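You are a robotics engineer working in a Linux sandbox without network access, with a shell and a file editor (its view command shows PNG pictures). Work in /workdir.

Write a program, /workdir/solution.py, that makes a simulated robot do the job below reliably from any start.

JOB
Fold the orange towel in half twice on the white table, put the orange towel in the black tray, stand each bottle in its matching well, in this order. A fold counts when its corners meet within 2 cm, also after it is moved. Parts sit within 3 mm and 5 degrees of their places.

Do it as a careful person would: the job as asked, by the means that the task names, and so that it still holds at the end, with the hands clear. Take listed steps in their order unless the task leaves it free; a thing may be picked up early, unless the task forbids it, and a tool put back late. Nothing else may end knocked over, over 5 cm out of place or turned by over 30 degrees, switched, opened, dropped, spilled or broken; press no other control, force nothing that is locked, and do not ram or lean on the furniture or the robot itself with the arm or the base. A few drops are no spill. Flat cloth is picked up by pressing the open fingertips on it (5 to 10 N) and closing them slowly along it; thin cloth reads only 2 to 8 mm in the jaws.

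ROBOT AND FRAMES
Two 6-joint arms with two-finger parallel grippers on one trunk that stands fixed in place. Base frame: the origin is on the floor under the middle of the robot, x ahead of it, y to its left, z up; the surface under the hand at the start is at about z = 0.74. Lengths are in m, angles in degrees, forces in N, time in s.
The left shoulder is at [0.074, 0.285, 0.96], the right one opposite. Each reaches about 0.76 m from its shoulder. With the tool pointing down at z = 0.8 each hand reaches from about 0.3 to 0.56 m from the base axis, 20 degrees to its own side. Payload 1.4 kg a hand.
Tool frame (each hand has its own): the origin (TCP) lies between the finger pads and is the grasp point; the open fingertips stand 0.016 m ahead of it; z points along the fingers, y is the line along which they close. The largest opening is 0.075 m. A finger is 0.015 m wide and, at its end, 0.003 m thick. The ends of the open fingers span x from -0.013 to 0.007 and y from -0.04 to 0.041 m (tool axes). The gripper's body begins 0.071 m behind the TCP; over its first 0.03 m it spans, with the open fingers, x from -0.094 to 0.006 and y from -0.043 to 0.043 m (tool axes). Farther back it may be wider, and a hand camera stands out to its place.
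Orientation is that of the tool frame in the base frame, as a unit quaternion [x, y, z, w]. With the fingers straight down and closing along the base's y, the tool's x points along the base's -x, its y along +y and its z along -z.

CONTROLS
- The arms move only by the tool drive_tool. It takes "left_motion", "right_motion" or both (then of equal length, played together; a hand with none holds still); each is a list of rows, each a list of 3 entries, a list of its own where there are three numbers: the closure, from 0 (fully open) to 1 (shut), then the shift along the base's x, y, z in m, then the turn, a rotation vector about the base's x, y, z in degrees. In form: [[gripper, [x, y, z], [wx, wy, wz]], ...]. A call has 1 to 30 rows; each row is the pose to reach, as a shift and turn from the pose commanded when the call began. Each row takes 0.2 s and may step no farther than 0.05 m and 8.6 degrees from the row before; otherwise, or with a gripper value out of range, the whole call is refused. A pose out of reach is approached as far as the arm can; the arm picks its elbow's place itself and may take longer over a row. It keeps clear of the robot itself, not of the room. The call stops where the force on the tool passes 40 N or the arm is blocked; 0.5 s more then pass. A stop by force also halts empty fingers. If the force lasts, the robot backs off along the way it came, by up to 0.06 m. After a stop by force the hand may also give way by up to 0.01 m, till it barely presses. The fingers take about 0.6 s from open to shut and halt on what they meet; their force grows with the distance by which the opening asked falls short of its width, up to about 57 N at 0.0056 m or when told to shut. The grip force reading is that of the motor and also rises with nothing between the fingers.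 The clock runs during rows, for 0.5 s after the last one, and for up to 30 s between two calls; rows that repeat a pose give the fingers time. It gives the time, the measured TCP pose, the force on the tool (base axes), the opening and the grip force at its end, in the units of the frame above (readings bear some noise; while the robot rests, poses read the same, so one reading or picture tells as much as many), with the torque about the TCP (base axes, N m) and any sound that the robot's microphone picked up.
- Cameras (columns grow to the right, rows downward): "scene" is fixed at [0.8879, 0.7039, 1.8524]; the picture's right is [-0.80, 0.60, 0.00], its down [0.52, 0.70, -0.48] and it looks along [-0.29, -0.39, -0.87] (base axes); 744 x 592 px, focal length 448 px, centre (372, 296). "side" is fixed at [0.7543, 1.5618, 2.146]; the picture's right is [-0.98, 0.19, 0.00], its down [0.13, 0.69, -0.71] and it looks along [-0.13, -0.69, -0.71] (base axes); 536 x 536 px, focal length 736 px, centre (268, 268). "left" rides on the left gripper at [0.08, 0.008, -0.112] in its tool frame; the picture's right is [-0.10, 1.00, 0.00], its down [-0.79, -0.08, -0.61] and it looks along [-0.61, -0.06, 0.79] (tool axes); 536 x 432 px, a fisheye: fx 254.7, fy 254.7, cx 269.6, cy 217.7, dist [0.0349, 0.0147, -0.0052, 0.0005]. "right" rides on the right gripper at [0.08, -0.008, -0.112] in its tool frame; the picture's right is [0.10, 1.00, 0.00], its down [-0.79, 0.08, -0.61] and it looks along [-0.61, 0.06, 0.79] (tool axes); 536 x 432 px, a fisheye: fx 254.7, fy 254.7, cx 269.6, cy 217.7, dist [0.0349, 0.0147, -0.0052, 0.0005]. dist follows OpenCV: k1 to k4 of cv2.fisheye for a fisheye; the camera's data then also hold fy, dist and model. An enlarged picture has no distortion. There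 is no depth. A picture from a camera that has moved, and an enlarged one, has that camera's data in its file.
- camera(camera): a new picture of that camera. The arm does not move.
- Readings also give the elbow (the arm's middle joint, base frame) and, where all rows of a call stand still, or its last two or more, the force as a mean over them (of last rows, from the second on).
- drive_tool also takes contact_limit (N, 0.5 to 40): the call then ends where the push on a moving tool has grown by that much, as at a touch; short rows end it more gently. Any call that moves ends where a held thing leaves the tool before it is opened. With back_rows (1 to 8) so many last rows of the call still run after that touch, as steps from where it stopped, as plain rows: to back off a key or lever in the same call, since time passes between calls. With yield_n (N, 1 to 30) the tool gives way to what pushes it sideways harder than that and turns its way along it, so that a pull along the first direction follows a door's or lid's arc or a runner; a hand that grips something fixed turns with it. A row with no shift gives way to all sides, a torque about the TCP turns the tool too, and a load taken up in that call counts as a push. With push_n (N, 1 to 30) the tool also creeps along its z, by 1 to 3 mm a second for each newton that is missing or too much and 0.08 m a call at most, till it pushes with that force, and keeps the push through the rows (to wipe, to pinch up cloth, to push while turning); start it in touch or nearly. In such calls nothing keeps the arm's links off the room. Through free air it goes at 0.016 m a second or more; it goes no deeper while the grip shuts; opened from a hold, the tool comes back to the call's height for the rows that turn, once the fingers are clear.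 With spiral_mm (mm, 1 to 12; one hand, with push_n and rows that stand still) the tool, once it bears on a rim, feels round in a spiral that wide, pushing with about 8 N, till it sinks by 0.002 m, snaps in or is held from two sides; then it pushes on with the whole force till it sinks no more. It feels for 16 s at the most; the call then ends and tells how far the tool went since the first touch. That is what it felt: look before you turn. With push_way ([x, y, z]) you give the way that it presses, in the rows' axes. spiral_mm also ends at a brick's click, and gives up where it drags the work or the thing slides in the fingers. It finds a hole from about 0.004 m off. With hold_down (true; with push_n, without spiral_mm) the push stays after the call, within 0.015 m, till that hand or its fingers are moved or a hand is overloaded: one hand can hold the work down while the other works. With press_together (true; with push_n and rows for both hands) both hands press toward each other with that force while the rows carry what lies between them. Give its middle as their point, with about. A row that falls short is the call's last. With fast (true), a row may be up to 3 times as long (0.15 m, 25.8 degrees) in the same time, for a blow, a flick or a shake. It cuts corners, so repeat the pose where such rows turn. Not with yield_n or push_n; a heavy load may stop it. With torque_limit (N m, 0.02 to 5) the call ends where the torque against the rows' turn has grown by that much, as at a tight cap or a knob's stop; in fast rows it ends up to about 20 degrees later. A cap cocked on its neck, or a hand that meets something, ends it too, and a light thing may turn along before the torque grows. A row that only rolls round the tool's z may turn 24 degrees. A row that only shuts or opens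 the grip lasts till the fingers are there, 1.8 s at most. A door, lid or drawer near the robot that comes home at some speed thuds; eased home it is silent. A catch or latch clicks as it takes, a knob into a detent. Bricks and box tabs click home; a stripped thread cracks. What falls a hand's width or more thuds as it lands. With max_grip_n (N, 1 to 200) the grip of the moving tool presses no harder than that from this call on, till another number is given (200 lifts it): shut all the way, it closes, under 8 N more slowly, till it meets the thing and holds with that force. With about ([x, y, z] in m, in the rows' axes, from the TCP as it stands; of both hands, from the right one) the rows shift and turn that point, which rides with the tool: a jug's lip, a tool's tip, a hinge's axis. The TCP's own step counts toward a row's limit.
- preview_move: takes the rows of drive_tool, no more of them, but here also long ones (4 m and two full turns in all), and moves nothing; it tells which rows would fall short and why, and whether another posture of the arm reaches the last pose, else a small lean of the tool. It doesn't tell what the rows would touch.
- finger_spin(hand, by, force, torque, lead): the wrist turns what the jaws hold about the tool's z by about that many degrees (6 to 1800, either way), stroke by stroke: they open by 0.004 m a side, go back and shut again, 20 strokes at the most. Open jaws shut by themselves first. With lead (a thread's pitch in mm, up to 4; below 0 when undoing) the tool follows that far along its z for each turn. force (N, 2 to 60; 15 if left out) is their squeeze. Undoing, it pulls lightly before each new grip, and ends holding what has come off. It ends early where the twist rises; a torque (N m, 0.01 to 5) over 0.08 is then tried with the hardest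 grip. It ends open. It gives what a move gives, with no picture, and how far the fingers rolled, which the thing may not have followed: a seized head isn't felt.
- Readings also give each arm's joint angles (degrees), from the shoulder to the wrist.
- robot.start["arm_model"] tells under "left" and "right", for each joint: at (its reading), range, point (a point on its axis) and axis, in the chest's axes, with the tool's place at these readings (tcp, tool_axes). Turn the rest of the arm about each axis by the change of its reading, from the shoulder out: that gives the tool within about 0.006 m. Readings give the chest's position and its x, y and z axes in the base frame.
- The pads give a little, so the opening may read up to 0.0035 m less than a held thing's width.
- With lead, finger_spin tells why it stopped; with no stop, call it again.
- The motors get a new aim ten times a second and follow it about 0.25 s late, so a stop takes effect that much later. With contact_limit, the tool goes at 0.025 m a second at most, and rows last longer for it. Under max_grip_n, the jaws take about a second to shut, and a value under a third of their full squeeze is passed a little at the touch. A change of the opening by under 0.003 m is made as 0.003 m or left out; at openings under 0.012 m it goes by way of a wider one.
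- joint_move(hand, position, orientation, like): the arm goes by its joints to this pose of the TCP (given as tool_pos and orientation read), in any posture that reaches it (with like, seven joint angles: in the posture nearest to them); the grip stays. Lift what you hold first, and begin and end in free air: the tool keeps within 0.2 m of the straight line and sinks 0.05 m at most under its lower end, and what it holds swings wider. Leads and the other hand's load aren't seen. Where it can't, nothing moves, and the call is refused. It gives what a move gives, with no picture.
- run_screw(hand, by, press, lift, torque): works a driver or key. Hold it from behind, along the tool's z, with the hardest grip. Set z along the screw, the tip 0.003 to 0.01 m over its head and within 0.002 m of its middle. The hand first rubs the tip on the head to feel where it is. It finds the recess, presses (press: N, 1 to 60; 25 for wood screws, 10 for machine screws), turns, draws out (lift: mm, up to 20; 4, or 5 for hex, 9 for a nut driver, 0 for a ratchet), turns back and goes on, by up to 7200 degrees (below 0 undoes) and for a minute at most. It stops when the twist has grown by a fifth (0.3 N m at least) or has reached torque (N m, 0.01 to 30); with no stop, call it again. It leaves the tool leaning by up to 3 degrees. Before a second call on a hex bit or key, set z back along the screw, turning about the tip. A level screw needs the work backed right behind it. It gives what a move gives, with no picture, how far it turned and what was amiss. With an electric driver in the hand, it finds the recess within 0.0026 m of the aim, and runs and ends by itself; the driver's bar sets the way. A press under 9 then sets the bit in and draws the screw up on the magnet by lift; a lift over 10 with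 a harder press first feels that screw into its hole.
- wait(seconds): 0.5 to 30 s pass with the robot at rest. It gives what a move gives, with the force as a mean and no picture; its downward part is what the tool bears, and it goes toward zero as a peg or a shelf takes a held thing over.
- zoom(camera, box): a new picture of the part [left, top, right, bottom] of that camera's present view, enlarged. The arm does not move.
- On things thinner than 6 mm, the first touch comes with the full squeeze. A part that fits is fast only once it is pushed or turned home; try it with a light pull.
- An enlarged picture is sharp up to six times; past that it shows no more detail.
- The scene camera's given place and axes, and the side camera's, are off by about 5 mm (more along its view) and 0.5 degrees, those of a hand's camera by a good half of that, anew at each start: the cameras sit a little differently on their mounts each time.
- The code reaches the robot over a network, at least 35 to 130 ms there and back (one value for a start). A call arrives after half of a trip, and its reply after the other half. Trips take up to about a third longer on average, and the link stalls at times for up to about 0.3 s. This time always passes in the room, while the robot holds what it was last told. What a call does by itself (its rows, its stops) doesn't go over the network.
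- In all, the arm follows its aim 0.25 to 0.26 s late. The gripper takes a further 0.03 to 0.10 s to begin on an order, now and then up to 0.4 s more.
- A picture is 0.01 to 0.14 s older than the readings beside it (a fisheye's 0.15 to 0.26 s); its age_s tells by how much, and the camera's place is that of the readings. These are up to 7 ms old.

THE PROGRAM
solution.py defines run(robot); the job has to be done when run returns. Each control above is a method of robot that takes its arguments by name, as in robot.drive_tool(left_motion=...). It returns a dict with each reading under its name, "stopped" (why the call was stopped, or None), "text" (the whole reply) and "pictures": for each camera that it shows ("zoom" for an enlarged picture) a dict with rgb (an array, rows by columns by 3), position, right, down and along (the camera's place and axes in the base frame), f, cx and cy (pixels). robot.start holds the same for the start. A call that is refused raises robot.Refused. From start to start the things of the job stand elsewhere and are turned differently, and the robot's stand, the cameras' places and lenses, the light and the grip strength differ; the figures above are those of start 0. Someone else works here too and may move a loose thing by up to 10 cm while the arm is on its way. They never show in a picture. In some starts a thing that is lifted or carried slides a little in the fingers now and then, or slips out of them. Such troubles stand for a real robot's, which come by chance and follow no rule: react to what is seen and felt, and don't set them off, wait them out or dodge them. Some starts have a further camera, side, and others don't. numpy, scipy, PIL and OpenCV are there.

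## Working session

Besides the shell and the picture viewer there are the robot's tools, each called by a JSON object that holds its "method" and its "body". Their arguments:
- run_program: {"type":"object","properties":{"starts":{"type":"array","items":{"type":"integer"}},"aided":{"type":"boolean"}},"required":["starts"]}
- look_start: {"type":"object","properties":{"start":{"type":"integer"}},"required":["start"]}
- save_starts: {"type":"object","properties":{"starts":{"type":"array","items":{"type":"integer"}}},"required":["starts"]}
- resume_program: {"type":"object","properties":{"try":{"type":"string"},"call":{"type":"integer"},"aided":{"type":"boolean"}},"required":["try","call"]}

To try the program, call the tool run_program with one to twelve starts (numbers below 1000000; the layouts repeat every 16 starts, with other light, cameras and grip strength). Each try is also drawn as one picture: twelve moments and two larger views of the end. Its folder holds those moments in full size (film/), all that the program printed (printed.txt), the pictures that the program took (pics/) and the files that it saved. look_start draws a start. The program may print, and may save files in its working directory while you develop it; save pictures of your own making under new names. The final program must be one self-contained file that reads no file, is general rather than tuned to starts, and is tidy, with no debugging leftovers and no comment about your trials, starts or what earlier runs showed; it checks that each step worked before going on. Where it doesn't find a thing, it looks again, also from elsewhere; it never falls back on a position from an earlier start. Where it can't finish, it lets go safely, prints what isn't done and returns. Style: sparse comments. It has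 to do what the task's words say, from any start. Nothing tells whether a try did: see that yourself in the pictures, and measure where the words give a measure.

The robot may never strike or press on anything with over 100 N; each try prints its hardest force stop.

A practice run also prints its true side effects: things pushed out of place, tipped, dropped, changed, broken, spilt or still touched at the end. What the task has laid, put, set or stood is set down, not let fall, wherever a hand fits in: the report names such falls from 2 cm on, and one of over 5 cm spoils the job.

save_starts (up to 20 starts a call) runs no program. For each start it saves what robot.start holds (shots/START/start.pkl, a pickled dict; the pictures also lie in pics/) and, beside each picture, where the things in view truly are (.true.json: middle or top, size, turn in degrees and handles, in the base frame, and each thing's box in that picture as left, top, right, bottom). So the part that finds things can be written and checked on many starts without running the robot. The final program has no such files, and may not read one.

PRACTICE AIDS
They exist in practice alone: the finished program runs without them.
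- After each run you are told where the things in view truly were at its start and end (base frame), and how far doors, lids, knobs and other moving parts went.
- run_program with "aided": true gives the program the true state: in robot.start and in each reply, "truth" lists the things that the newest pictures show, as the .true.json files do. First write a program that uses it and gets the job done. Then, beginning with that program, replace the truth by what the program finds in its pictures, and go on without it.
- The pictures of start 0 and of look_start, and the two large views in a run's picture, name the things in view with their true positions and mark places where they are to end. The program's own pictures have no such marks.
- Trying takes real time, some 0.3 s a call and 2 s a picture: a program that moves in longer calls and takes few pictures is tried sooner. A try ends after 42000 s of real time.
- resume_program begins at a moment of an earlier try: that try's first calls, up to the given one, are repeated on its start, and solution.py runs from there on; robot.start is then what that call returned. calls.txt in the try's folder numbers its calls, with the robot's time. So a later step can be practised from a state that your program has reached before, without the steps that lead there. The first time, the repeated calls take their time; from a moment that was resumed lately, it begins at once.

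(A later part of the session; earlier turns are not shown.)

```bash
cd /workdir; for s in 0 1 3 5 7 8 11 13; do echo == $s; sed -n '/stage fold1/,/stage fold_along/p' runs/078_start$s/log.txt | grep -E 'held|shut|touch' | sed 's/\b0\.\([0-9][0-9][0-9][0-9]\)/.\1/g; s/000//g' | awk '/touch/{t=$0} /shut/{s=$0} /held/{split(t,a,"miss"); sub(/.*floor/,"",a[1]); sub(/.*shut/,"",s); print $1,$2,a[1],a[2],"|",s,$5}' | cut -c1-135; done
```

```text
== 0
[97 p23]  .7490   [-2.1 -1. ] False (-.8 .0 5.5) |  [
[98 p23]  .7490   [-2.1 -1. ] False (-.8 .0 5.5) |  right [5.  5.4 4.8] (-2.7 -4.7 .7) .0092
[117 p26]  .7467   [ 0.806  -.8531] False (-2.0 -1.5 5.3) |  right [7.8 7.1 3.3] (-3.2 -5.9 8.2) .0063
[128 p28]  .7408   [-1.8  0.9] True (-2.3 .9 4.4) |  left [10.6 -0.3  2.4] (-1.3 .7 6.8) .0120
== 1
[156 p32]  .7487   [ 0.1 -1.9] False (-.6 -.7 3.9) |  right [9.6 8.4 3.5] (.5 1.2 5.5) .0038
[167 p34]  .7411   [-.2801 -1.2522] True (.2 -1.0 4.9) |  left [7.2 1.8 1.6] (-.3 .6 8.3) .0122
== 3
[196 p38]  .7500   [.7253 0.73  ] True (-.5 -1.1 4.0) |  right [-3.1  2.4  0.1] (-2.4 -1.6 4.6) .0
[225 p43]  .7501   [-.9444  .0286] True (-1.3 -1.9 3.7) |  right [-2.5  1.8 -0.5] (-1.3 -2.8 4.7) .0
[254 p48]  .7499   [.7857 1.0879] True (-2.8 -4.0 4.3) |  right [-.9127  0.953   .5134] (-2.3 -2.7 5.4) .0
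== 5
[136 p29]  .7515   [ 1.1393 -.8316] False (-1.8 -.5 4.1) |  right [-2.   2.8  0.2] (-1.0 -1.6 5.1) .0
[155 p32]  .7512   [-.3517 -1.0971] False (-.1 .9 5.5) |  right [ 0.   2.8 -0.1] (-1.5 -.9 5.8) .0
[174 p35]  .7511   [-.3133 -.2143] False (.7 1.5 4.5) |  right [ 0.8  1.9 -0.1] (-1.4 -.9 5.1) .0
== 7
[156 p34]  .7504   [ .9859 -.3277] False (-.8 1.0 4.6) |  right [6.  7.7 2.1] (-.7 -2.3 4.5) .0107
[167 p36]  .7385   [-.8495  1.2586] True (-.9 -.4 5.2) |  left [7.8 0.1 2.3] (-1.6 -.4 6.8) .0043
== 8
[132 p29]  .7497   [-3.  -0.1] False (-1.7 -4.1 3.8) |  right [6.4 5.7 1.1] (-.4 -1.6 3.9) .0062
[143 p31]  .7414   [1.6 0.7] False (-.9 -.4 4.1) |  left [7.1 2.4 2.5] (-1.5 -.9 6.4) .0055
== 11
[272 p50]  .7473   [4.9 4.8] True (-1.7 -1.5 2.5) |  right [-3.1 -0.7  0.4] (-.9 -1.0 2.1) .0038
[283 p52]  .7444   [-.6265 -0.06  ] True (-1.0 .0 6.4) |  left [9.3 1.  2.2] (.1 -.4 8.5) .0057
== 13
[310 p50]  .7514   [ 1.2531 -0.487 ] False (-.7 .9 3.0) |  right [2.5 5.4 0.9] (1.5 .3 3.8) .0040
[320 p52]  .7433   [.3083 1.0342] True (-2.3 -1.4 8.9) |  left [ 6.9 -1.2 -0.1] (-1.0 1.0 6.3) .0043
```

```bash
cd /workdir && wc -l src/* dev/*.py dev/*.sh && cat src/f_towel.py
```

```text
    94 src/a_geometry.py
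   126 src/b_view.py
   217 src/c_things.py
   295 src/d_arm.py
   199 src/e_cloth.py
   356 src/f_towel.py
   400 src/g_bottles.py
    56 src/h_run.py
   241 dev/base.py
    11 dev/crop.py
   166 dev/dbg.py
   158 dev/dbg2.py
    26 dev/e1.py
    26 dev/e10.py
    35 dev/e11.py
    31 dev/e12.py
    23 dev/e13.py
    34 dev/e14.py
    35 dev/e15.py
    32 dev/e16.py
    33 dev/e2.py
    23 dev/e3.py
    34 dev/e4.py
    35 dev/e5.py
    33 dev/e6.py
    36 dev/e7.py
    18 dev/e8.py
    14 dev/e9.py
    12 dev/mont.py
    37 dev/off.py
   274 dev/old_f_towel_045.py
    11 dev/p.py
    21 dev/pulls.py
    35 dev/s_b2.py
    26 dev/s_bite.py
     7 dev/s_bot.py
    34 dev/s_d2.py
    22 dev/s_d3.py
    20 dev/s_d4.py
    45 dev/s_dr.py
    12 dev/s_f1.py
    11 dev/s_f2.py
    17 dev/s_f3.py
    35 dev/s_hang.py
    37 dev/s_ir.py
    11 dev/s_jam.py
    21 dev/s_kin.py
    17 dev/s_level.py
    60 dev/s_rep.py
    30 dev/s_rot.py
    26 dev/s_rub.py
    38 dev/s_sc.py
     8 dev/s_st.py
    14 dev/s_tw.py
     3 dev/s_var.py
    31 dev/see.py
     3 dev/sub.py
    25 dev/sum.py
    21 dev/t_cam.py
     8 dev/t_kin.py
    15 dev/t_kin2.py
    24 dev/t_kin3.py
    23 dev/t_kin4.py
    22 dev/t_plan.py
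    14 dev/t_ring.py
    12 dev/t_ring2.py
    19 dev/t_shape.py
    18 dev/t_top.py
   110 dev/tip.py
    16 dev/top.py
     6 dev/truths.py
     1 dev/var.py
    43 dev/x_new.py
     2 dev/b.sh
     4 dev/batch.sh
     3 dev/last.sh
     4 dev/lg.sh
    10 dev/mk.sh
     3 dev/r.sh
     4 dev/sn.sh
    11 dev/snaps.sh
    11 dev/t6.sh
     5 dev/tail.sh
  4139 total
Hold = namedtuple('Hold', 'inset bite bank opening yaw tilt hem beyond')
HOLDS_BY_LAYERS = {1: (Hold(0.024, 0.025, 4, 0.06, 0, 0, 0.039, (0.001, -0.014)), Hold(0.024, 0.025, 4, 0.06, 0, 0, 0.039, (-0.004, -0.013))),
                   2: (Hold(0.02, 0.018, 22, 0.075, 0, 28, 0.0, (0.003, 0.0)), Hold(0.03, 0.027, 12, 0.072, -180, 28, 0.039, (-0.002, 0.004)))}


def carry(rig, paths, step):
    arrived = rig.together(paths, step)
    if any(arm.width < 0.001 for arm in paths):
        raise Setback('the towel left the fingers')
    if not arrived:
        raise Setback('the arms were held up')


class HeldEdge:
    """The near edge of the towel, held by its two corners and folded away from the robot.

    A loose corner is pinched up into a hem, which uses up some of its length and springs open when it is let go.
    The first fold is laid a little to one side, as its outer layer loses length in the second.
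    """

    def __init__(self, rig, right, left, layers):
        self.rig, self.layers, self.corners = rig, layers, {rig.right: right, rig.left: left}
        self.sign, self.holds = {rig.right: 1, rig.left: -1}, dict(zip(self.corners, HOLDS_BY_LAYERS[layers]))
        self.across, self.thick = heading(left.tip - right.tip), 0.005 * layers - 0.001
        self.span, self.inset, self.grips = SIDE / layers, {}, {}
        for arm, hold in self.holds.items():
            offset = hold.bite * way(self.across - 90) + self.sign[arm] * hold.inset * way(self.across)
            self.grips[arm] = offset, grip_rot(arm, self.corners[arm].tip + offset, self.across + hold.yaw, (0, -10, 10),
                                               leaning(self.across - 90, hold.bank), hold.tilt or -20)
        self.reachable = all(rot is not None for _, rot in self.grips.values())

    def take(self):
        """Grips both corners, notes how far in from the sides the fingers have shut, and gives the edge's middle."""
        left, tips = self.rig.left, []
        left.travel(*left.eased(at(self.corners[left].tip + [0.02, 0.02], TABLE + 0.15), self.grips[left][1]))
        for arm, corner in self.corners.items():
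            tip, grip = scoop(arm, corner, *self.grips[arm], self.holds[arm].opening, corner_near, 0.004)
            self.inset[arm] = (grip - tip + self.grips[arm][0]) / 2 @ way(self.across) * self.sign[arm] - 0.002
            tips.append(tip)
        LOG('insets', list(self.inset.values()), dist(*tips))
        LOG('snap', self.rig, at(sum(tips) / 2, 0.77), 0.04 + self.span / 2)
        return sum(tips) / 2

    def pose(self, arm, lower, short, height, bank, across):
        """The pose that holds a corner so far short of its lower one, and so high."""
        hold, ahead = self.holds[arm], way(across - 90)
        flap = at((SIDE / 2 - short) * ahead, height)
        point = at(lower - SIDE / 2 * ahead + self.sign[arm] * self.inset[arm] * way(across), arm.floor) + flap - hold.hem * unit(flap)
        return arm.eased(point, leaning(across - 90, bank) @ tool_rot(across + hold.yaw, hold.tilt))

    def move(self, legs, step=0.03):
        carry(self.rig, {arm: [leg[arm] for leg in legs] for arm in self.sign}, step)

    def sweep(self, middle, *legs, across=90):
        """Moves the edge through legs of (short, height, bank), as measured from the middle of the far edge."""
        self.move([{arm: self.pose(arm, middle - sign * (self.span / 2 - 0.003) * way(across), *leg, across)
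                    for arm, sign in self.sign.items()} for leg in legs])

    def lower_corners(self, middle):
        """The free corners as each hand sees its own, and the heading of their edge; None if they lie badly."""
        lower = {}
        for arm, sign in self.sign.items():
            guess, out = middle - [0, sign * self.span / 2], way(-45 * sign)
            shape = Shape.find(arm.look(), guess, 0.15, arm.floor + self.thick)
            good = [c.tip for c in (shape.corners if shape else [])
                    if (c.clean > 0.4 or self.layers > 1) and c.out @ out > 0.85 and dist(c.tip, guess) < 0.08]
            LOG('lower', arm.hand, guess, shape and [(c.tip, c.clean) for c in shape.corners if dist(c.tip, guess) < 0.09])
            if not good:
                return None
            lower[arm] = max(good, key=lambda tip: tip @ out)
        edge = lower[self.rig.left] - lower[self.rig.right]
        LOG('edge', np.linalg.norm(edge), heading(edge))
        return (lower, heading(edge)) if abs(np.linalg.norm(edge) - self.span) < 0.02 and abs(heading(edge) - 90) < 10 * self.layers else None

    def land(self, lower, across):
        """Sets the held corners down on the free ones, along a path that brings the fold no farther than its place."""
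        sag, ahead = {arm: np.zeros(3) for arm in lower}, way(across - 90)

        def over(short, height):
            return {arm: self.pose(arm, tip + self.holds[arm].beyond @ way([across - 90, across]) + sag[arm][:2], short,
                                   height + 1.5 * self.thick + sag[arm][2], -30, across) for arm, tip in lower.items()}

        for legs in ([(0.085, 0.104)], [(0.064, 0.099), (0.043, 0.069), (0.03, 0.044)]):
            self.move([over(*leg) for leg in legs], 0.015)
            sag = {arm: arm.aim - arm.pos for arm in lower}
        for arm, sign in self.sign.items():
            seen = corner_near(arm.look(), lower[arm], way(across - 90 - 45 * sign), arm.floor + self.thick, 0.025)
            LOG('lower', arm.hand, None if seen is None else 1000 * (seen - lower[arm]), 1000 * (arm.aim - arm.pos))
            lower[arm] = lower[arm] if seen is None else seen
        self.move([over(0.019, 0.024), over(0.011, 0.012)], 0.01)
        LOG('tips', [(1000 * (arm.tips - at(tip, arm.floor))) for arm, tip in lower.items()])
        LOG('snap', self.rig, at(sum(lower.values()) / 2 - 0.08 * ahead, 0.77), 0.05 + self.span / 2)
        for arm, hold in self.holds.items():
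            arm.grip = closure(0.018 + self.thick + 0.5 * hold.hem)
        self.rig.play({arm: [(arm.aim + UP * 0.3 * hold.hem, arm.aim_rot)] * 4 for arm, hold in self.holds.items()}, max_grip_n=200)
        LOG('landed', self.rig)
        self.rig.together({arm: [arm.eased(arm.aim + at((out + 0.4 * hold.hem) * ahead, rise), arm.aim_rot, about=np.zeros(3))
                                 for out, rise in ((0.019, 0.012), (0.026, 0.06))] for arm, hold in self.holds.items()}, 0.02)
        LOG('snap', self.rig, at(sum(lower.values()) / 2 - 0.08 * ahead, 0.77), 0.05 + self.span / 2)

    def smooth(self, lower, across):
        """Strokes out the kinks that the fingers have left in the corners."""
        top = 2 * self.thick
        legs = [(0.045, top + 0.06), (0.045, top + 0.01), (0.012, top + 0.005), (0.012, top / 2 - 0.012), (0.012, top / 2 - 0.012), (0.012, top + 0.1)]
        for arm in lower:
            arm.grip = 1.0
        self.rig.together({arm: [arm.eased(at(tip + np.array([-short, 0.02 * self.sign[arm]]) @ way([across - 90, across]), arm.floor + height),
                                           tool_rot(across + self.holds[arm].yaw, self.holds[arm].tilt)) for short, height in legs]
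                           for arm, tip in lower.items()}, 0.015)
        for arm in lower:
            arm.grip = 0.0

    def fold(self, end):
        """Draws the towel in till the middle of its far edge lies here, and folds the near half onto the far one.

        An open towel whose far edge lies badly is hung up and laid down anew, brushing the table so that this edge trails.
        """
        self.sweep(self.take() + SIDE * way(self.across - 90), (SIDE - 0.015, 0.06, 15), across=self.across)
        self.sweep(end, (0.15, 0.16, 12), (0.165, 0.24, 5))
        for left in range(2 if self.layers == 1 else 0, -1, -1):
            LOG('snap', self.rig, at(end - [0.08, 0], 0.83), 0.1 + self.span / 2)
            self.sweep(end, (0.175, 0.185, 0), (0.125, 0.128, -15))
            lower = self.lower_corners(end)
            if lower:
                self.land(*lower)
                return self.smooth(*lower)
            if left:
                self.sweep(end, (0.05, 0.28, 0), (-0.05, 0.385, 0))
                self.rig.wait()
                self.sweep(end, (-0.03, 0.352, 0), (0.06, 0.338, 0), (0.095, 0.3, 0), (0.135, 0.25, 0))
        raise Setback('the towel did not lie down straight')


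class TowelJob:
    """Spreads the towel beside the tray, folds it twice and lays it in the tray."""

    def __init__(self, rig, tray):
        self.rig, self.tray = rig, tray
        self.brink = tray.middle[0] - TRAY_HALF[0] - 0.01
        self.low = np.array([max(self.brink + 0.04, 0.31), tray.middle[1] + TRAY_HALF[1] + 0.055])
        self.middle, self.folds = self.low + SIDE / 2, 0

    def survey(self, half=0.2):
        """Looks at the towel from above; again if it was seen only in part or at a slant, or not at all."""
        shape, points = None, self.middle + box_rim(np.array([half, half]), 3)
        for shift in ([0, 0], [0.15, 0], [0, 0.2], [0, -0.25], [0.2, 0.2]):
            view, first = self.rig.left.overlook(at(points, TABLE)), shape is None
            shape = Shape.find(view, points.mean(0)) or shape
            if shape is None:
                points = self.low + SIDE / 2 + shift + box_rim(np.array([0.2, 0.2]), 3)
            elif first and (shape.hidden.mean() > 0.15 or shape.hidden[shape.rim[:, 0] < shape.middle[0]].any()
                            or shape.area < 0.065 and dist(view.pos[:2], shape.middle) > 0.16):
                points = (shape.rim + unit(shape.rim - shape.middle) * (0.06 * shape.hidden[:, None] + 0.01))[::15]
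            else:
                break
        if shape is None:
            raise Setback('the towel is not to be seen')
        self.middle = shape.middle
        LOG('shape', shape)
        return shape

    def near_edge(self, shape):
        """Two neighbouring corners, right and left, that the hands can take."""
        for right, left in itertools.permutations([c for c in shape.corners if c.clean > 0.3], 2):
            across = heading(left.tip - right.tip)
            if (abs(dist(left.tip, right.tip) - SIDE) < 0.03 and abs(wrap(across - 90)) < 25 and shape.strays(left.tip, right.tip) < 0.025
                    and abs(wrap(heading(right.out) - across - 135)) < 22 and abs(wrap(heading(left.out) - across - 45)) < 22
                    and min(right.tip[0], left.tip[0]) > max(self.brink + 0.02, 0.28) and right.tip[1] > self.low[1] - 0.04
                    and HeldEdge(self.rig, right, left, 1).reachable):
                return right, left
        return None

    def tip_rot(self, corner):
        return grip_rot(self.rig.left, corner.tip, heading(corner.out), [a + b for a in (0, 180) for b in range(-45, 46, 15)])

    def next_pull(self, shape, last):
        """The corner to drag next and where to; dragging unfurls whatever trails behind."""
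        corners = {name: shape.corner(out) for name, out in (('NR', 225), ('NL', 135), ('FL', 45), ('FR', 315))}
        corners['L'] = shape.extreme(way(90))
        square = {'NR': [0, 0], 'NL': [0, SIDE], 'FL': [SIDE, SIDE], 'FR': [SIDE, 0]}
        wide = {'NR': [0, 0], 'NL': [0.02, 0.51], 'FL': [0.36, 0.5], 'FR': [SIDE + 0.03, -0.02], 'L': [0.28, 0.52]}
        if last is None and shape.area < 0.5 * SIDE ** 2:
            wishes = [('L', wide, 0.1)]
        elif corners['NR'].clean < 0.3:
            wishes = [('FL', wide, 0.09), ('NR', wide, 0.05)]
        elif corners['NL'].clean < 0.3:
            wishes = [('NR', wide, 0.14), ('FR', wide, 0.11), ('NL', wide, 0.06)]
        else:
            wishes = [(name, square, least) for least in (0.1, 0.05, 0.025) for name in square]
        base = self.rig.left.kin.base
        for name, goals, least in wishes + [(name, wide, 0.04) for name in ('FL', 'FR', 'NR', 'NL', 'L')]:
            corner, goal = corners[name], self.low + goals[name]
            goal = base + unit(goal - base) * min(dist(goal, base), 0.68)
            if (name != last and dist(goal, corner.tip) > least and unit(goal - corner.tip) @ corner.out > -0.2
                    and corner.tip[0] > max(self.brink, 0.22) and self.tip_rot(corner) is not None):
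                LOG('pull', (0.0, name, corner, goal))
                return name, corner, goal
        return 'C', Corner(shape.middle, way(0), 0.0, 180.0), self.low + SIDE / 2

    def drag(self, corner, goal, misses):
        arm, rot = self.rig.left, self.tip_rot(corner)
        inset, *how = (0.015, 0.06, tip_near, 0.007) if corner.clean > 0.6 and not misses else (0.03 + 0.01 * min(misses, 3), 0.07, None, 1)
        pinch(arm, corner, -corner.out * inset, rot, *how)
        yaw = heading(-rot[:, 0])
        spin = np.clip(wrap(heading(goal - self.low - SIDE / 2) - heading(corner.out)), -45, 45)
        spin = wrap(np.clip(wrap(yaw + spin - arm.radial(goal)), -90, 90) + arm.radial(goal) - yaw)
        start, end = arm.tips[:2], goal - way(heading(corner.out) + spin) * inset
        path = [arm.eased(at(start + (end - start) * t, arm.floor + 0.03), turn(UP, spin * t) @ rot) for t in (0.25, 0.5, 0.75, 1)]
        arm.follow(path + [arm.eased(at(end, arm.floor + 0.012), path[-1][1])], 0.03)
        let_go(arm)

    def spread(self):
        last, misses = None, 0
        for _ in range(16):
            shape = self.survey(0.21 if last else 0.15)
            edge = self.near_edge(shape)
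            if edge:
                return shape, edge
            name, corner, goal = self.next_pull(shape, last)
            try:
                self.drag(corner, goal, misses)
                last, misses = name, 0
            except Setback as setback:
                LOG('setback', setback)
                let_go(self.rig.left)
                last, misses = name if misses else last, misses + 1
        raise Setback('the towel would not lie flat')

    def fold_across(self):
        shape, (right, left) = self.spread()
        LOG('stage', 'fold1')
        self.fold(HeldEdge(self.rig, right, left, 1), max(self.brink + 0.17, 0.42))

    def fold(self, edge, far):
        end = np.array([far, self.low[1] + edge.span / 2])
        edge.fold(end)
        self.rig.right.park()
        self.middle = end - [SIDE / 4, 0]

    def measure(self, length):
        """The outline and its rectangle, if the towel lies as a rectangle of this length and half a side wide."""
        shape = self.survey(length / 3 + 0.05)
        box, full = shape.oblong()
        size = sorted([dist(box[0], box[1]), dist(box[0], box[3])])
        self.along = wrap(heading(max(box[1] - box[0], box[3] - box[0], key=np.linalg.norm)) + 45, 180) - 45
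        LOG('oblong', size, full, heading(box[1] - box[0]))
        LOG('snap', self.rig, at(shape.middle, 0.75), length * 0.65)
        if abs(size[1] - length) > 0.04 or abs(size[0] - SIDE / 2) > 0.035 or full < 0.8:
            self.folds = 1 if abs(size[1] - SIDE) < 0.04 and abs(size[0] - SIDE / 2) < 0.035 and full > 0.8 else 0
            raise Setback('the fold came out crooked')
        return shape, box

    def slide(self, start, goal, spin):
        """Presses the open fingers on the middle of the folded towel and moves it over the table, turning it by spin."""
        arm = self.rig.left
        yaw = min(self.along + np.array([-270, -90, 90, 270]), key=lambda a: max(abs(a - arm.radial(start)), abs(a + spin - arm.radial(goal(1)))))
        pose = lambda xy, z, share: arm.eased(at(xy, z), tool_rot(yaw + spin * share), 22)
        arm.travel(*pose(start, TABLE + 0.06, 0), MAX_OPEN)
        sag = (arm.aim - arm.pos)[:2]
        arm.follow([pose(start + sag, z, 0) for z in (TABLE + 0.035, TABLE - 0.006)], 0.008)
        LOG('press', 1000 * (arm.tips - at(start, TABLE)), rig_force(arm))
        shares = np.linspace(0, 1, 5 + int(abs(spin) / 6))[1:]
        arm.follow([pose(start + (goal(t) - start) * min(1, 2 * t) + sag, TABLE - 0.006, t) for t in shares], 0.015)
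        arm.shift(UP * 0.06)
        self.middle = goal(1)

    def swivel(self, box):
        """Turns the strip till it points away from the robot."""
        along = self.along
        goal = lambda t: np.array([0.355 + SIDE / 2, self.low[1] + np.abs(way(along * (1 - t))) @ [SIDE / 4, SIDE / 2 + 0.02]])
        self.slide(box.mean(0), goal, -along - np.clip(along / 4, -9, 9))

    def fold_along(self):
        for _ in range(4):
            shape, box = self.measure(SIDE)
            across = heading(box[1] - box[0])
            if dist(box[0], box[1]) < dist(box[0], box[3]) and abs(across - 90) < 15 and box[:2, 0].min() > 0.32:
                edge = HeldEdge(self.rig, shape.extreme(way(across + 135)), shape.extreme(way(across + 45)), 2)
                if edge.reachable:
                    LOG('stage', 'take2')
                    return self.fold(edge, max(self.brink + 0.15, 0.41))
            self.swivel(box)
        raise Setback('the strip could not be turned')

    def line_up(self):
        """Brings the folded towel square before the tray's side, and gives the middle of the edge that faces it."""
        goal = self.tray.place(-0.015, TRAY_HALF[1] + 0.06 + SIDE / 4)[:2]
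        for left in (2, 1, 0):
            box = self.measure(SIDE / 2)[1]
            edge, inward = (box[0] + box[3]) / 2, unit(box[1] + box[2] - box[0] - box[3])
            spin, off = heading(self.tray.rot[:, 1]) - heading(inward), goal - box.mean(0)
            if not left or abs(spin) < 6 and abs(off[0]) < 0.025 and abs(off[1]) < 0.012:
                return Corner(edge, -inward, 1.0, 180.0), dist(box[0], box[1])
            self.slide(box.mean(0), lambda _: goal + 0.008 * unit(off), 1.3 * spin)

    def stow(self):
        """Takes the towel by the edge that faces the tray and draws it over the wells into the tray."""
        arm, (edge, width) = self.rig.right, self.line_up()
        self.rig.left.park()
        inward, into = heading(-edge.out), heading(self.tray.rot[:, 1])
        rot = scoop_rot(arm, edge.tip - 0.022 * edge.out, -edge.out, inward - 90)
        start = scoop(arm, edge, -0.022 * edge.out, rot, MAX_OPEN, edge_near, 0.01)[1]
        end = self.tray.place(0.008, BAY - width / 2 + 0.026)[:2]

        def pose(xy, back, height, bank):
            return arm.eased(at(xy + back * way(into), arm.floor + height), leaning(into, bank) @ tool_rot(into - 90))

        LOG('snap', self.rig, at(start + [0, 0.07], 0.77), 0.15)
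        beside = self.tray.place(0, TRAY_HALF[1])[:2]
        carry(self.rig, {arm: [pose(start, -0.01, 0.06, 25), pose(beside, 0, 0.09, 25), pose(beside, -0.06, 0.095, 25)]}, 0.02)
        LOG('snap', self.rig, at(beside, 0.79), 0.15)
        carry(self.rig, {arm: [pose(end, 0.08, 0.09, 25)]}, 0.02)
        LOG('snap', self.rig, at(end + [0, 0.13], 0.79), 0.15)
        carry(self.rig, {arm: [pose(end, 0.025, 0.07, 18), pose(end, 0.005, 0.045, 12), pose(end, 0, 0.022, 10)]}, 0.02)
        LOG('snap', self.rig, at(end + [0, 0.08], 0.77), 0.15)
        arm.open(0.03, max_grip_n=200)
        arm.follow([pose(end, -0.004, 0.05, 8), pose(end, 0.01, 0.15, 0)], 0.02)
        self.tray = find_tray(arm, self.tray)
        shape = Shape.find(arm.look(), self.tray.middle, 0.3, TABLE + 0.015)
        LOG('snap', self.rig, at(end + [0, 0.08], 0.76), 0.16)
        if shape is None:
            raise Setback('the towel is not in the tray')
        local = (at(shape.rim, 0) - self.tray.middle) @ self.tray.rot[:, :2] - [0, BAY]
        LOG('stowed', 1000 * local.min(0), 1000 * local.max(0), shape.area / SIDE ** 2, shape.oblong()[1])
        if (np.abs(local) > BAY_HALF + 0.008).any():
            raise Setback('the towel hangs out of the tray')

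    def lay_off(self):
        """Frees both hands after a setback; what they still hold is drawn out along the table, not dropped."""
        rig = self.rig
        for arm in (rig.right, rig.left):
            if arm.grip < 0.9 or arm.width < 0.001:
                let_go(arm)
                arm.park()
        homes = {rig.right: self.low, rig.left: self.low + [0, SIDE / (1 + self.folds)]}
        holding = [arm for arm in homes if arm.grip > 0.9]
        if holding and self.folds < 2:
            legs = [(0.2, 0.3), (0.17, 0.17), (0, 0.06), (0, 0.015)] if max(arm.pos[2] for arm in holding) > TABLE + 0.1 else [(0, 0.015)]
            rig.together({arm: [arm.eased(at(homes[arm] + [x, 0], arm.floor + z), arm.aim_rot) for x, z in legs] for arm in holding})
        for arm in holding:
            arm.follow([(arm.aim + UP * (arm.floor + 0.02 + RIM * (self.tray.gap(arm.tips) < 0.02) - arm.tips[2]), arm.aim_rot)], 0.02)
            let_go(arm)
            arm.park()

    def work(self):
        """Folds and stows the towel, going back a step where one has failed; tells whether it lies in the tray."""
        for _ in range(6):
            try:
                for self.folds, step in list(enumerate((self.fold_across, self.fold_along, self.stow)))[self.folds:]:
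                    LOG('stage', step.__name__)
                    step()
                return True
            except Setback as setback:
                LOG('setback', setback)
                self.lay_off()
        return False
```

```bash
cd /workdir && cat src/e_cloth.py
```

```text
Corner = namedtuple('Corner', 'tip out clean opening')


class Shape:
    """The outline of the towel as it lies, running anticlockwise, and its corners."""
    STEP = 0.002

    def __init__(self, rim, hidden, area):
        self.rim, self.hidden, self.area = rim, hidden, area
        self.middle = (rim.min(0) + rim.max(0)) / 2
        self.corners = self._corners()

    @classmethod
    def find(cls, view, middle, half=0.42, z=TABLE + 0.005):
        cell = half / 220
        grid = at(lattice(middle[:2] - half, middle[:2] + half, cell), z)
        seen = (view.sample(view.clear, grid) > 0.5).astype(np.uint8)
        seen[[0, -1]], seen[:, [0, -1]] = 0, 0
        cloth = cv2.GaussianBlur(view.sample(view.tint('orange'), grid), (0, 0), 1.0) * seen > 0.5
        rims = cv2.findContours(cloth.astype(np.uint8), cv2.RETR_EXTERNAL, cv2.CHAIN_APPROX_NONE)[0]
        rim = max(rims, key=cv2.contourArea, default=None)
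        if rim is None or cv2.contourArea(rim) < 400:
            return None
        cols, rows = rim[::-1, 0].T
        points, hidden = grid[rows, cols, :2], cv2.erode(seen, np.ones((5, 5), np.uint8))[rows, cols] == 0
        points = (np.roll(points, 1, 0) + points + np.roll(points, -1, 0)) / 3
        run = np.concatenate([[0], np.cumsum(np.linalg.norm(np.diff(points, axis=0), axis=1))])
        even = np.stack([np.interp(np.arange(0, run[-1], cls.STEP), run, c) for c in (*points.T, hidden)], -1)
        return cls(even[:, :2], even[:, 2] > 0, cv2.contourArea(rim) * cell ** 2)

    def _corners(self):
        n = len(self.rim)
        back, ahead = (unit(np.roll(self.rim, k, 0) - self.rim) for k in (10, -10))
        bend = np.degrees(np.arctan2(back[:, 1] * ahead[:, 0] - back[:, 0] * ahead[:, 1], (back * ahead).sum(1))) % 360
        corners = []
        for i in np.flatnonzero((bend < 150) & (bend <= np.min([np.roll(bend, k) for k in range(-10, 11)], 0))):
            if self.hidden[np.arange(i - 6, i + 7) % n].any():
                continue
            arms, rough = [], 0.0
            for side in (-1, 1):
                index = (i + side * np.arange(3, 26)) % n
                points = self.rim[index[~self.hidden[index]]]
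                arms.append(unit(points[len(points) // 2:].mean(0) - points[:len(points) // 2].mean(0)))
                rough = max(rough, np.abs((points - points.mean(0)) @ [-arms[-1][1], arms[-1][0]]).max())
            opening = (heading(arms[0]) - heading(arms[1])) % 360
            clean = ramp(abs(opening - 88), 32, 10) * ramp(rough, 0.005, 0.0018)
            corners.append(Corner(self.rim[i], -way(heading(arms[1]) + opening / 2), float(clean), opening))
        return [corner for corner in corners if corner.opening < 160]

    def extreme(self, out):
        """The part of the outline that lies farthest in one direction, as a corner."""
        reach = np.where(self.hidden, -9, self.rim @ out)
        return Corner(self.rim[reach > reach.max() - 0.003].mean(0), out, 0.0, 170.0)

    def corner(self, toward):
        """What serves best as the corner that points about this way."""
        out = way(toward)
        return max(self.corners + [self.extreme(out)],
                   key=lambda c: c.clean + 0.4 * ramp(c.opening, 150, 100) + 0.8 * c.out @ out + 10 * c.tip @ out)

    def whole(self, corner, toward):
        """Whether a full side of the towel runs from this corner to another, about this way."""
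        return any(c.clean > 0.3 and abs(dist(c.tip, corner.tip) - SIDE) < 0.02 and unit(c.tip - corner.tip) @ way(toward) > 0.94
                   for c in self.corners)

    def oblong(self):
        """The corners of the least rectangle round it, near right, near left, far left, far right, and how full that is."""
        middle, size, spin = cv2.minAreaRect(self.rim.astype(np.float32))
        box = cv2.boxPoints((middle, size, spin)).astype(float)
        return np.array([box[(box @ way(out)).argmax()] for out in (225, 135, 45, 315)]), self.area / (size[0] * size[1])

    def strays(self, a, b):
        """How far the outline departs from the straight line, on its way from one point to another."""
        i, j = (np.linalg.norm(self.rim - p, axis=1).argmin() for p in (a, b))
        index = np.arange(i, i + (j - i) % len(self.rim) + 1) % len(self.rim)
        return np.abs((self.rim[index] - a) @ way(heading(b - a) + 90))[~self.hidden[index]].max(initial=0)


def tip_near(view, guess, out, z, radius, band=1.0):
    """The outermost bit of towel around a point, or None where the towel does not end there."""
    grid = lattice(guess - radius, guess + radius, 0.001)
    around = (np.linalg.norm(grid - guess, axis=-1) < radius) & (np.abs((grid - guess) @ [-out[1], out[0]]) < band)
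    cloth = (view.sample(view.tint('orange'), at(grid, z)) > 0.5) & around
    count, labels, stats, _ = cv2.connectedComponentsWithStats(cv2.morphologyEx(cloth.astype(np.uint8), cv2.MORPH_OPEN, np.ones((3, 3), np.uint8)))
    if count < 2 or stats[1:, cv2.CC_STAT_AREA].max() < 30:
        return None
    points = grid[labels == 1 + stats[1:, cv2.CC_STAT_AREA].argmax()]
    reach = points @ out
    tip = points[reach > reach.max() - 0.0012].mean(0)
    return tip if dist(tip, guess) < radius - 0.004 and view.sample(view.clear, at([tip + 0.004 * out], z))[0] > 0.5 else None


def edge_near(view, guess, out, z, radius):
    """Where the towel ends on the line through a point."""
    seen = tip_near(view, guess, out, z, radius, 0.004)
    return None if seen is None else guess + out * ((seen - guess) @ out)


def corner_near(view, guess, out, z, radius):
    """Where the outermost edges of a corner would meet, whichever layer they belong to."""
    guess = tip_near(view, guess, out, z, radius)
    if guess is None:
        return None
    sides = way(heading(out) + np.array([45, -45]))
    edges = [edge_near(view, guess - 0.022 * other, side, z, 0.025) for side, other in (sides, sides[::-1])]
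    return guess + sum(side * ((edge - guess) @ side) for side, edge in zip(sides, edges) if edge is not None)


def grip_rot(arm, point, yaw, slack=(0,), bank=np.eye(3), least=-20):
    """A turn of the hand that reaches the table here and closes about across yaw, or None."""
    best = (-1e9, None)
    for off, tilt in itertools.product(slack, range(least, 43, 4)):
        rot = bank @ tool_rot(yaw + off, tilt)
        margin = min(arm.margin(at(point, z) - rot @ TIPS, rot) for z in (TABLE - 0.012, TABLE + 0.05))
        score = min(margin, 25) - 0.1 * abs(tilt) - 0.1 * abs(wrap(off, 180)) - 0.01 * abs(wrap(yaw + off - arm.radial(point)))
        best = max(best, (score, rot, margin), key=lambda b: b[0])
    return best[1] if best[2] > 14 else None


def scoop_rot(arm, point, inward, yaw, bank=25):
    """As grip_rot, banked so that the outer finger stands on the table and the inner one over the towel."""
    return grip_rot(arm, point, yaw, (0, -10, 10), leaning(heading(inward), bank))


def pinch(arm, corner, offset, rot, width, locate, within=0.003, depth=0.004):
    """Presses the open fingertips down at an offset from a corner of the towel and shuts them along the table.

    Gives the corner and where the fingers met. The corner is measured anew close by, unless it is too ragged for that (locate is None).
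    """
    if rot is None:
        raise Setback('the towel is out of reach')
    drop = abs(rot[2, 1]) * width / 2
    pose = lambda xy, z: (at(xy, z + drop) - rot @ TIPS, rot)
    hover = corner.tip + offset - 0.015 * rot[:2, 0]
    arm.travel(*arm.eased(at(hover, TABLE + 0.1), rot), width)
    arm.follow([arm.eased(at(hover, TABLE + 0.05 + drop), rot, 12)], 0.03)
    view = arm.look()
    seen = locate and locate(view, corner.tip, corner.out, TABLE + depth, 0.045)
    tip = corner.tip if seen is None else seen
    beyond, *inside = view.sample(view.tint('orange'), at(tip - corner.out * np.array([[-0.035], [0.02], [0.04], [0.06]]), TABLE))
    if max(inside) < 0.5 or locate and beyond > 0.5:
        raise Setback('the towel is not where it was')
    LOG('hover', arm.hand, 1000 * (tip - corner.tip))
    give = float(np.clip(0.06 * dist(tip, arm.kin.base) ** 2, 0.005, 0.012))
    aim, deep = tip + offset + (arm.aim - arm.pos)[:2], np.clip(arm.floor, TABLE - 0.003, TABLE + 0.003) - give - 0.001
    for attempt in range(4):
        arm.follow([pose(aim, deep + 0.04)], 0.02)
        arm.follow([pose(aim, deep)], 0.008)
        view = locate and arm.look()
        if abs(arm.lowest - TABLE) > 0.025:
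            raise Setback('the hand did not get down to the table')
        arm.floor = arm.lowest
        seen = locate and locate(view, tip, corner.out, arm.floor + depth, 0.03)
        tip = tip if seen is None else seen
        miss = tip + offset - arm.tips[:2]
        LOG('touch', arm.hand, 'floor', arm.floor, 'miss', 1000 * miss, seen is None, rig_force(arm))
        if attempt == 3 or np.linalg.norm(miss) < within and arm.floor - deep > give / 2:
            break
        aim, deep = aim + miss, min(arm.floor - give, TABLE)
        arm.shift(UP * (arm.floor + 0.025 - deep))
    wanted = 8 if drop < 0.003 else 3
    if arm.force[2] > wanted + 5:
        deep = max(deep, arm.floor - max(0.003, (arm.floor - deep) * (wanted + 3) / arm.force[2]))
    for _ in range(3):
        if arm.force[2] > wanted:
            break
        deep, before = deep - 0.004, arm.floor
        arm.follow([pose(aim, deep)])
        arm.floor = arm.lowest
        if before - arm.floor < 0.0015:
            break
    shut = arm.shut_along([pose(aim, deep - drop * ramp(row, 0.5, 10)) for row in range(1, 14)], 3, max_grip_n=40)
    grip = arm.tips[:2]
    LOG('shut', arm.hand, 1000 * (arm.tips - at(tip + offset, arm.floor)), rig_force(arm))
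    arm.follow([pose(aim, arm.floor + 0.025 - drop)], 0.02)
    LOG('held', arm.hand, arm.width)
    if not shut or arm.width < 0.001:
        raise Setback('the fingers did not catch the towel')
    return tip, grip


def scoop(arm, corner, offset, rot, width, locate, depth):
    """A pinch with a banked hand, tried up to three times."""
    for left in (2, 1, 0):
        try:
            return pinch(arm, corner, offset, rot, width, locate, depth=depth)
        except Setback as setback:
            LOG('setback', setback)
            let_go(arm)
            if not left:
                raise


def let_go(arm, width=0.04, back=np.zeros(2)):
    arm.open(width, max_grip_n=200)
    arm.shift(at(back, 0.015))
    arm.travel(*arm.eased(at(arm.tips, TABLE + 0.12), arm.aim_rot))
```

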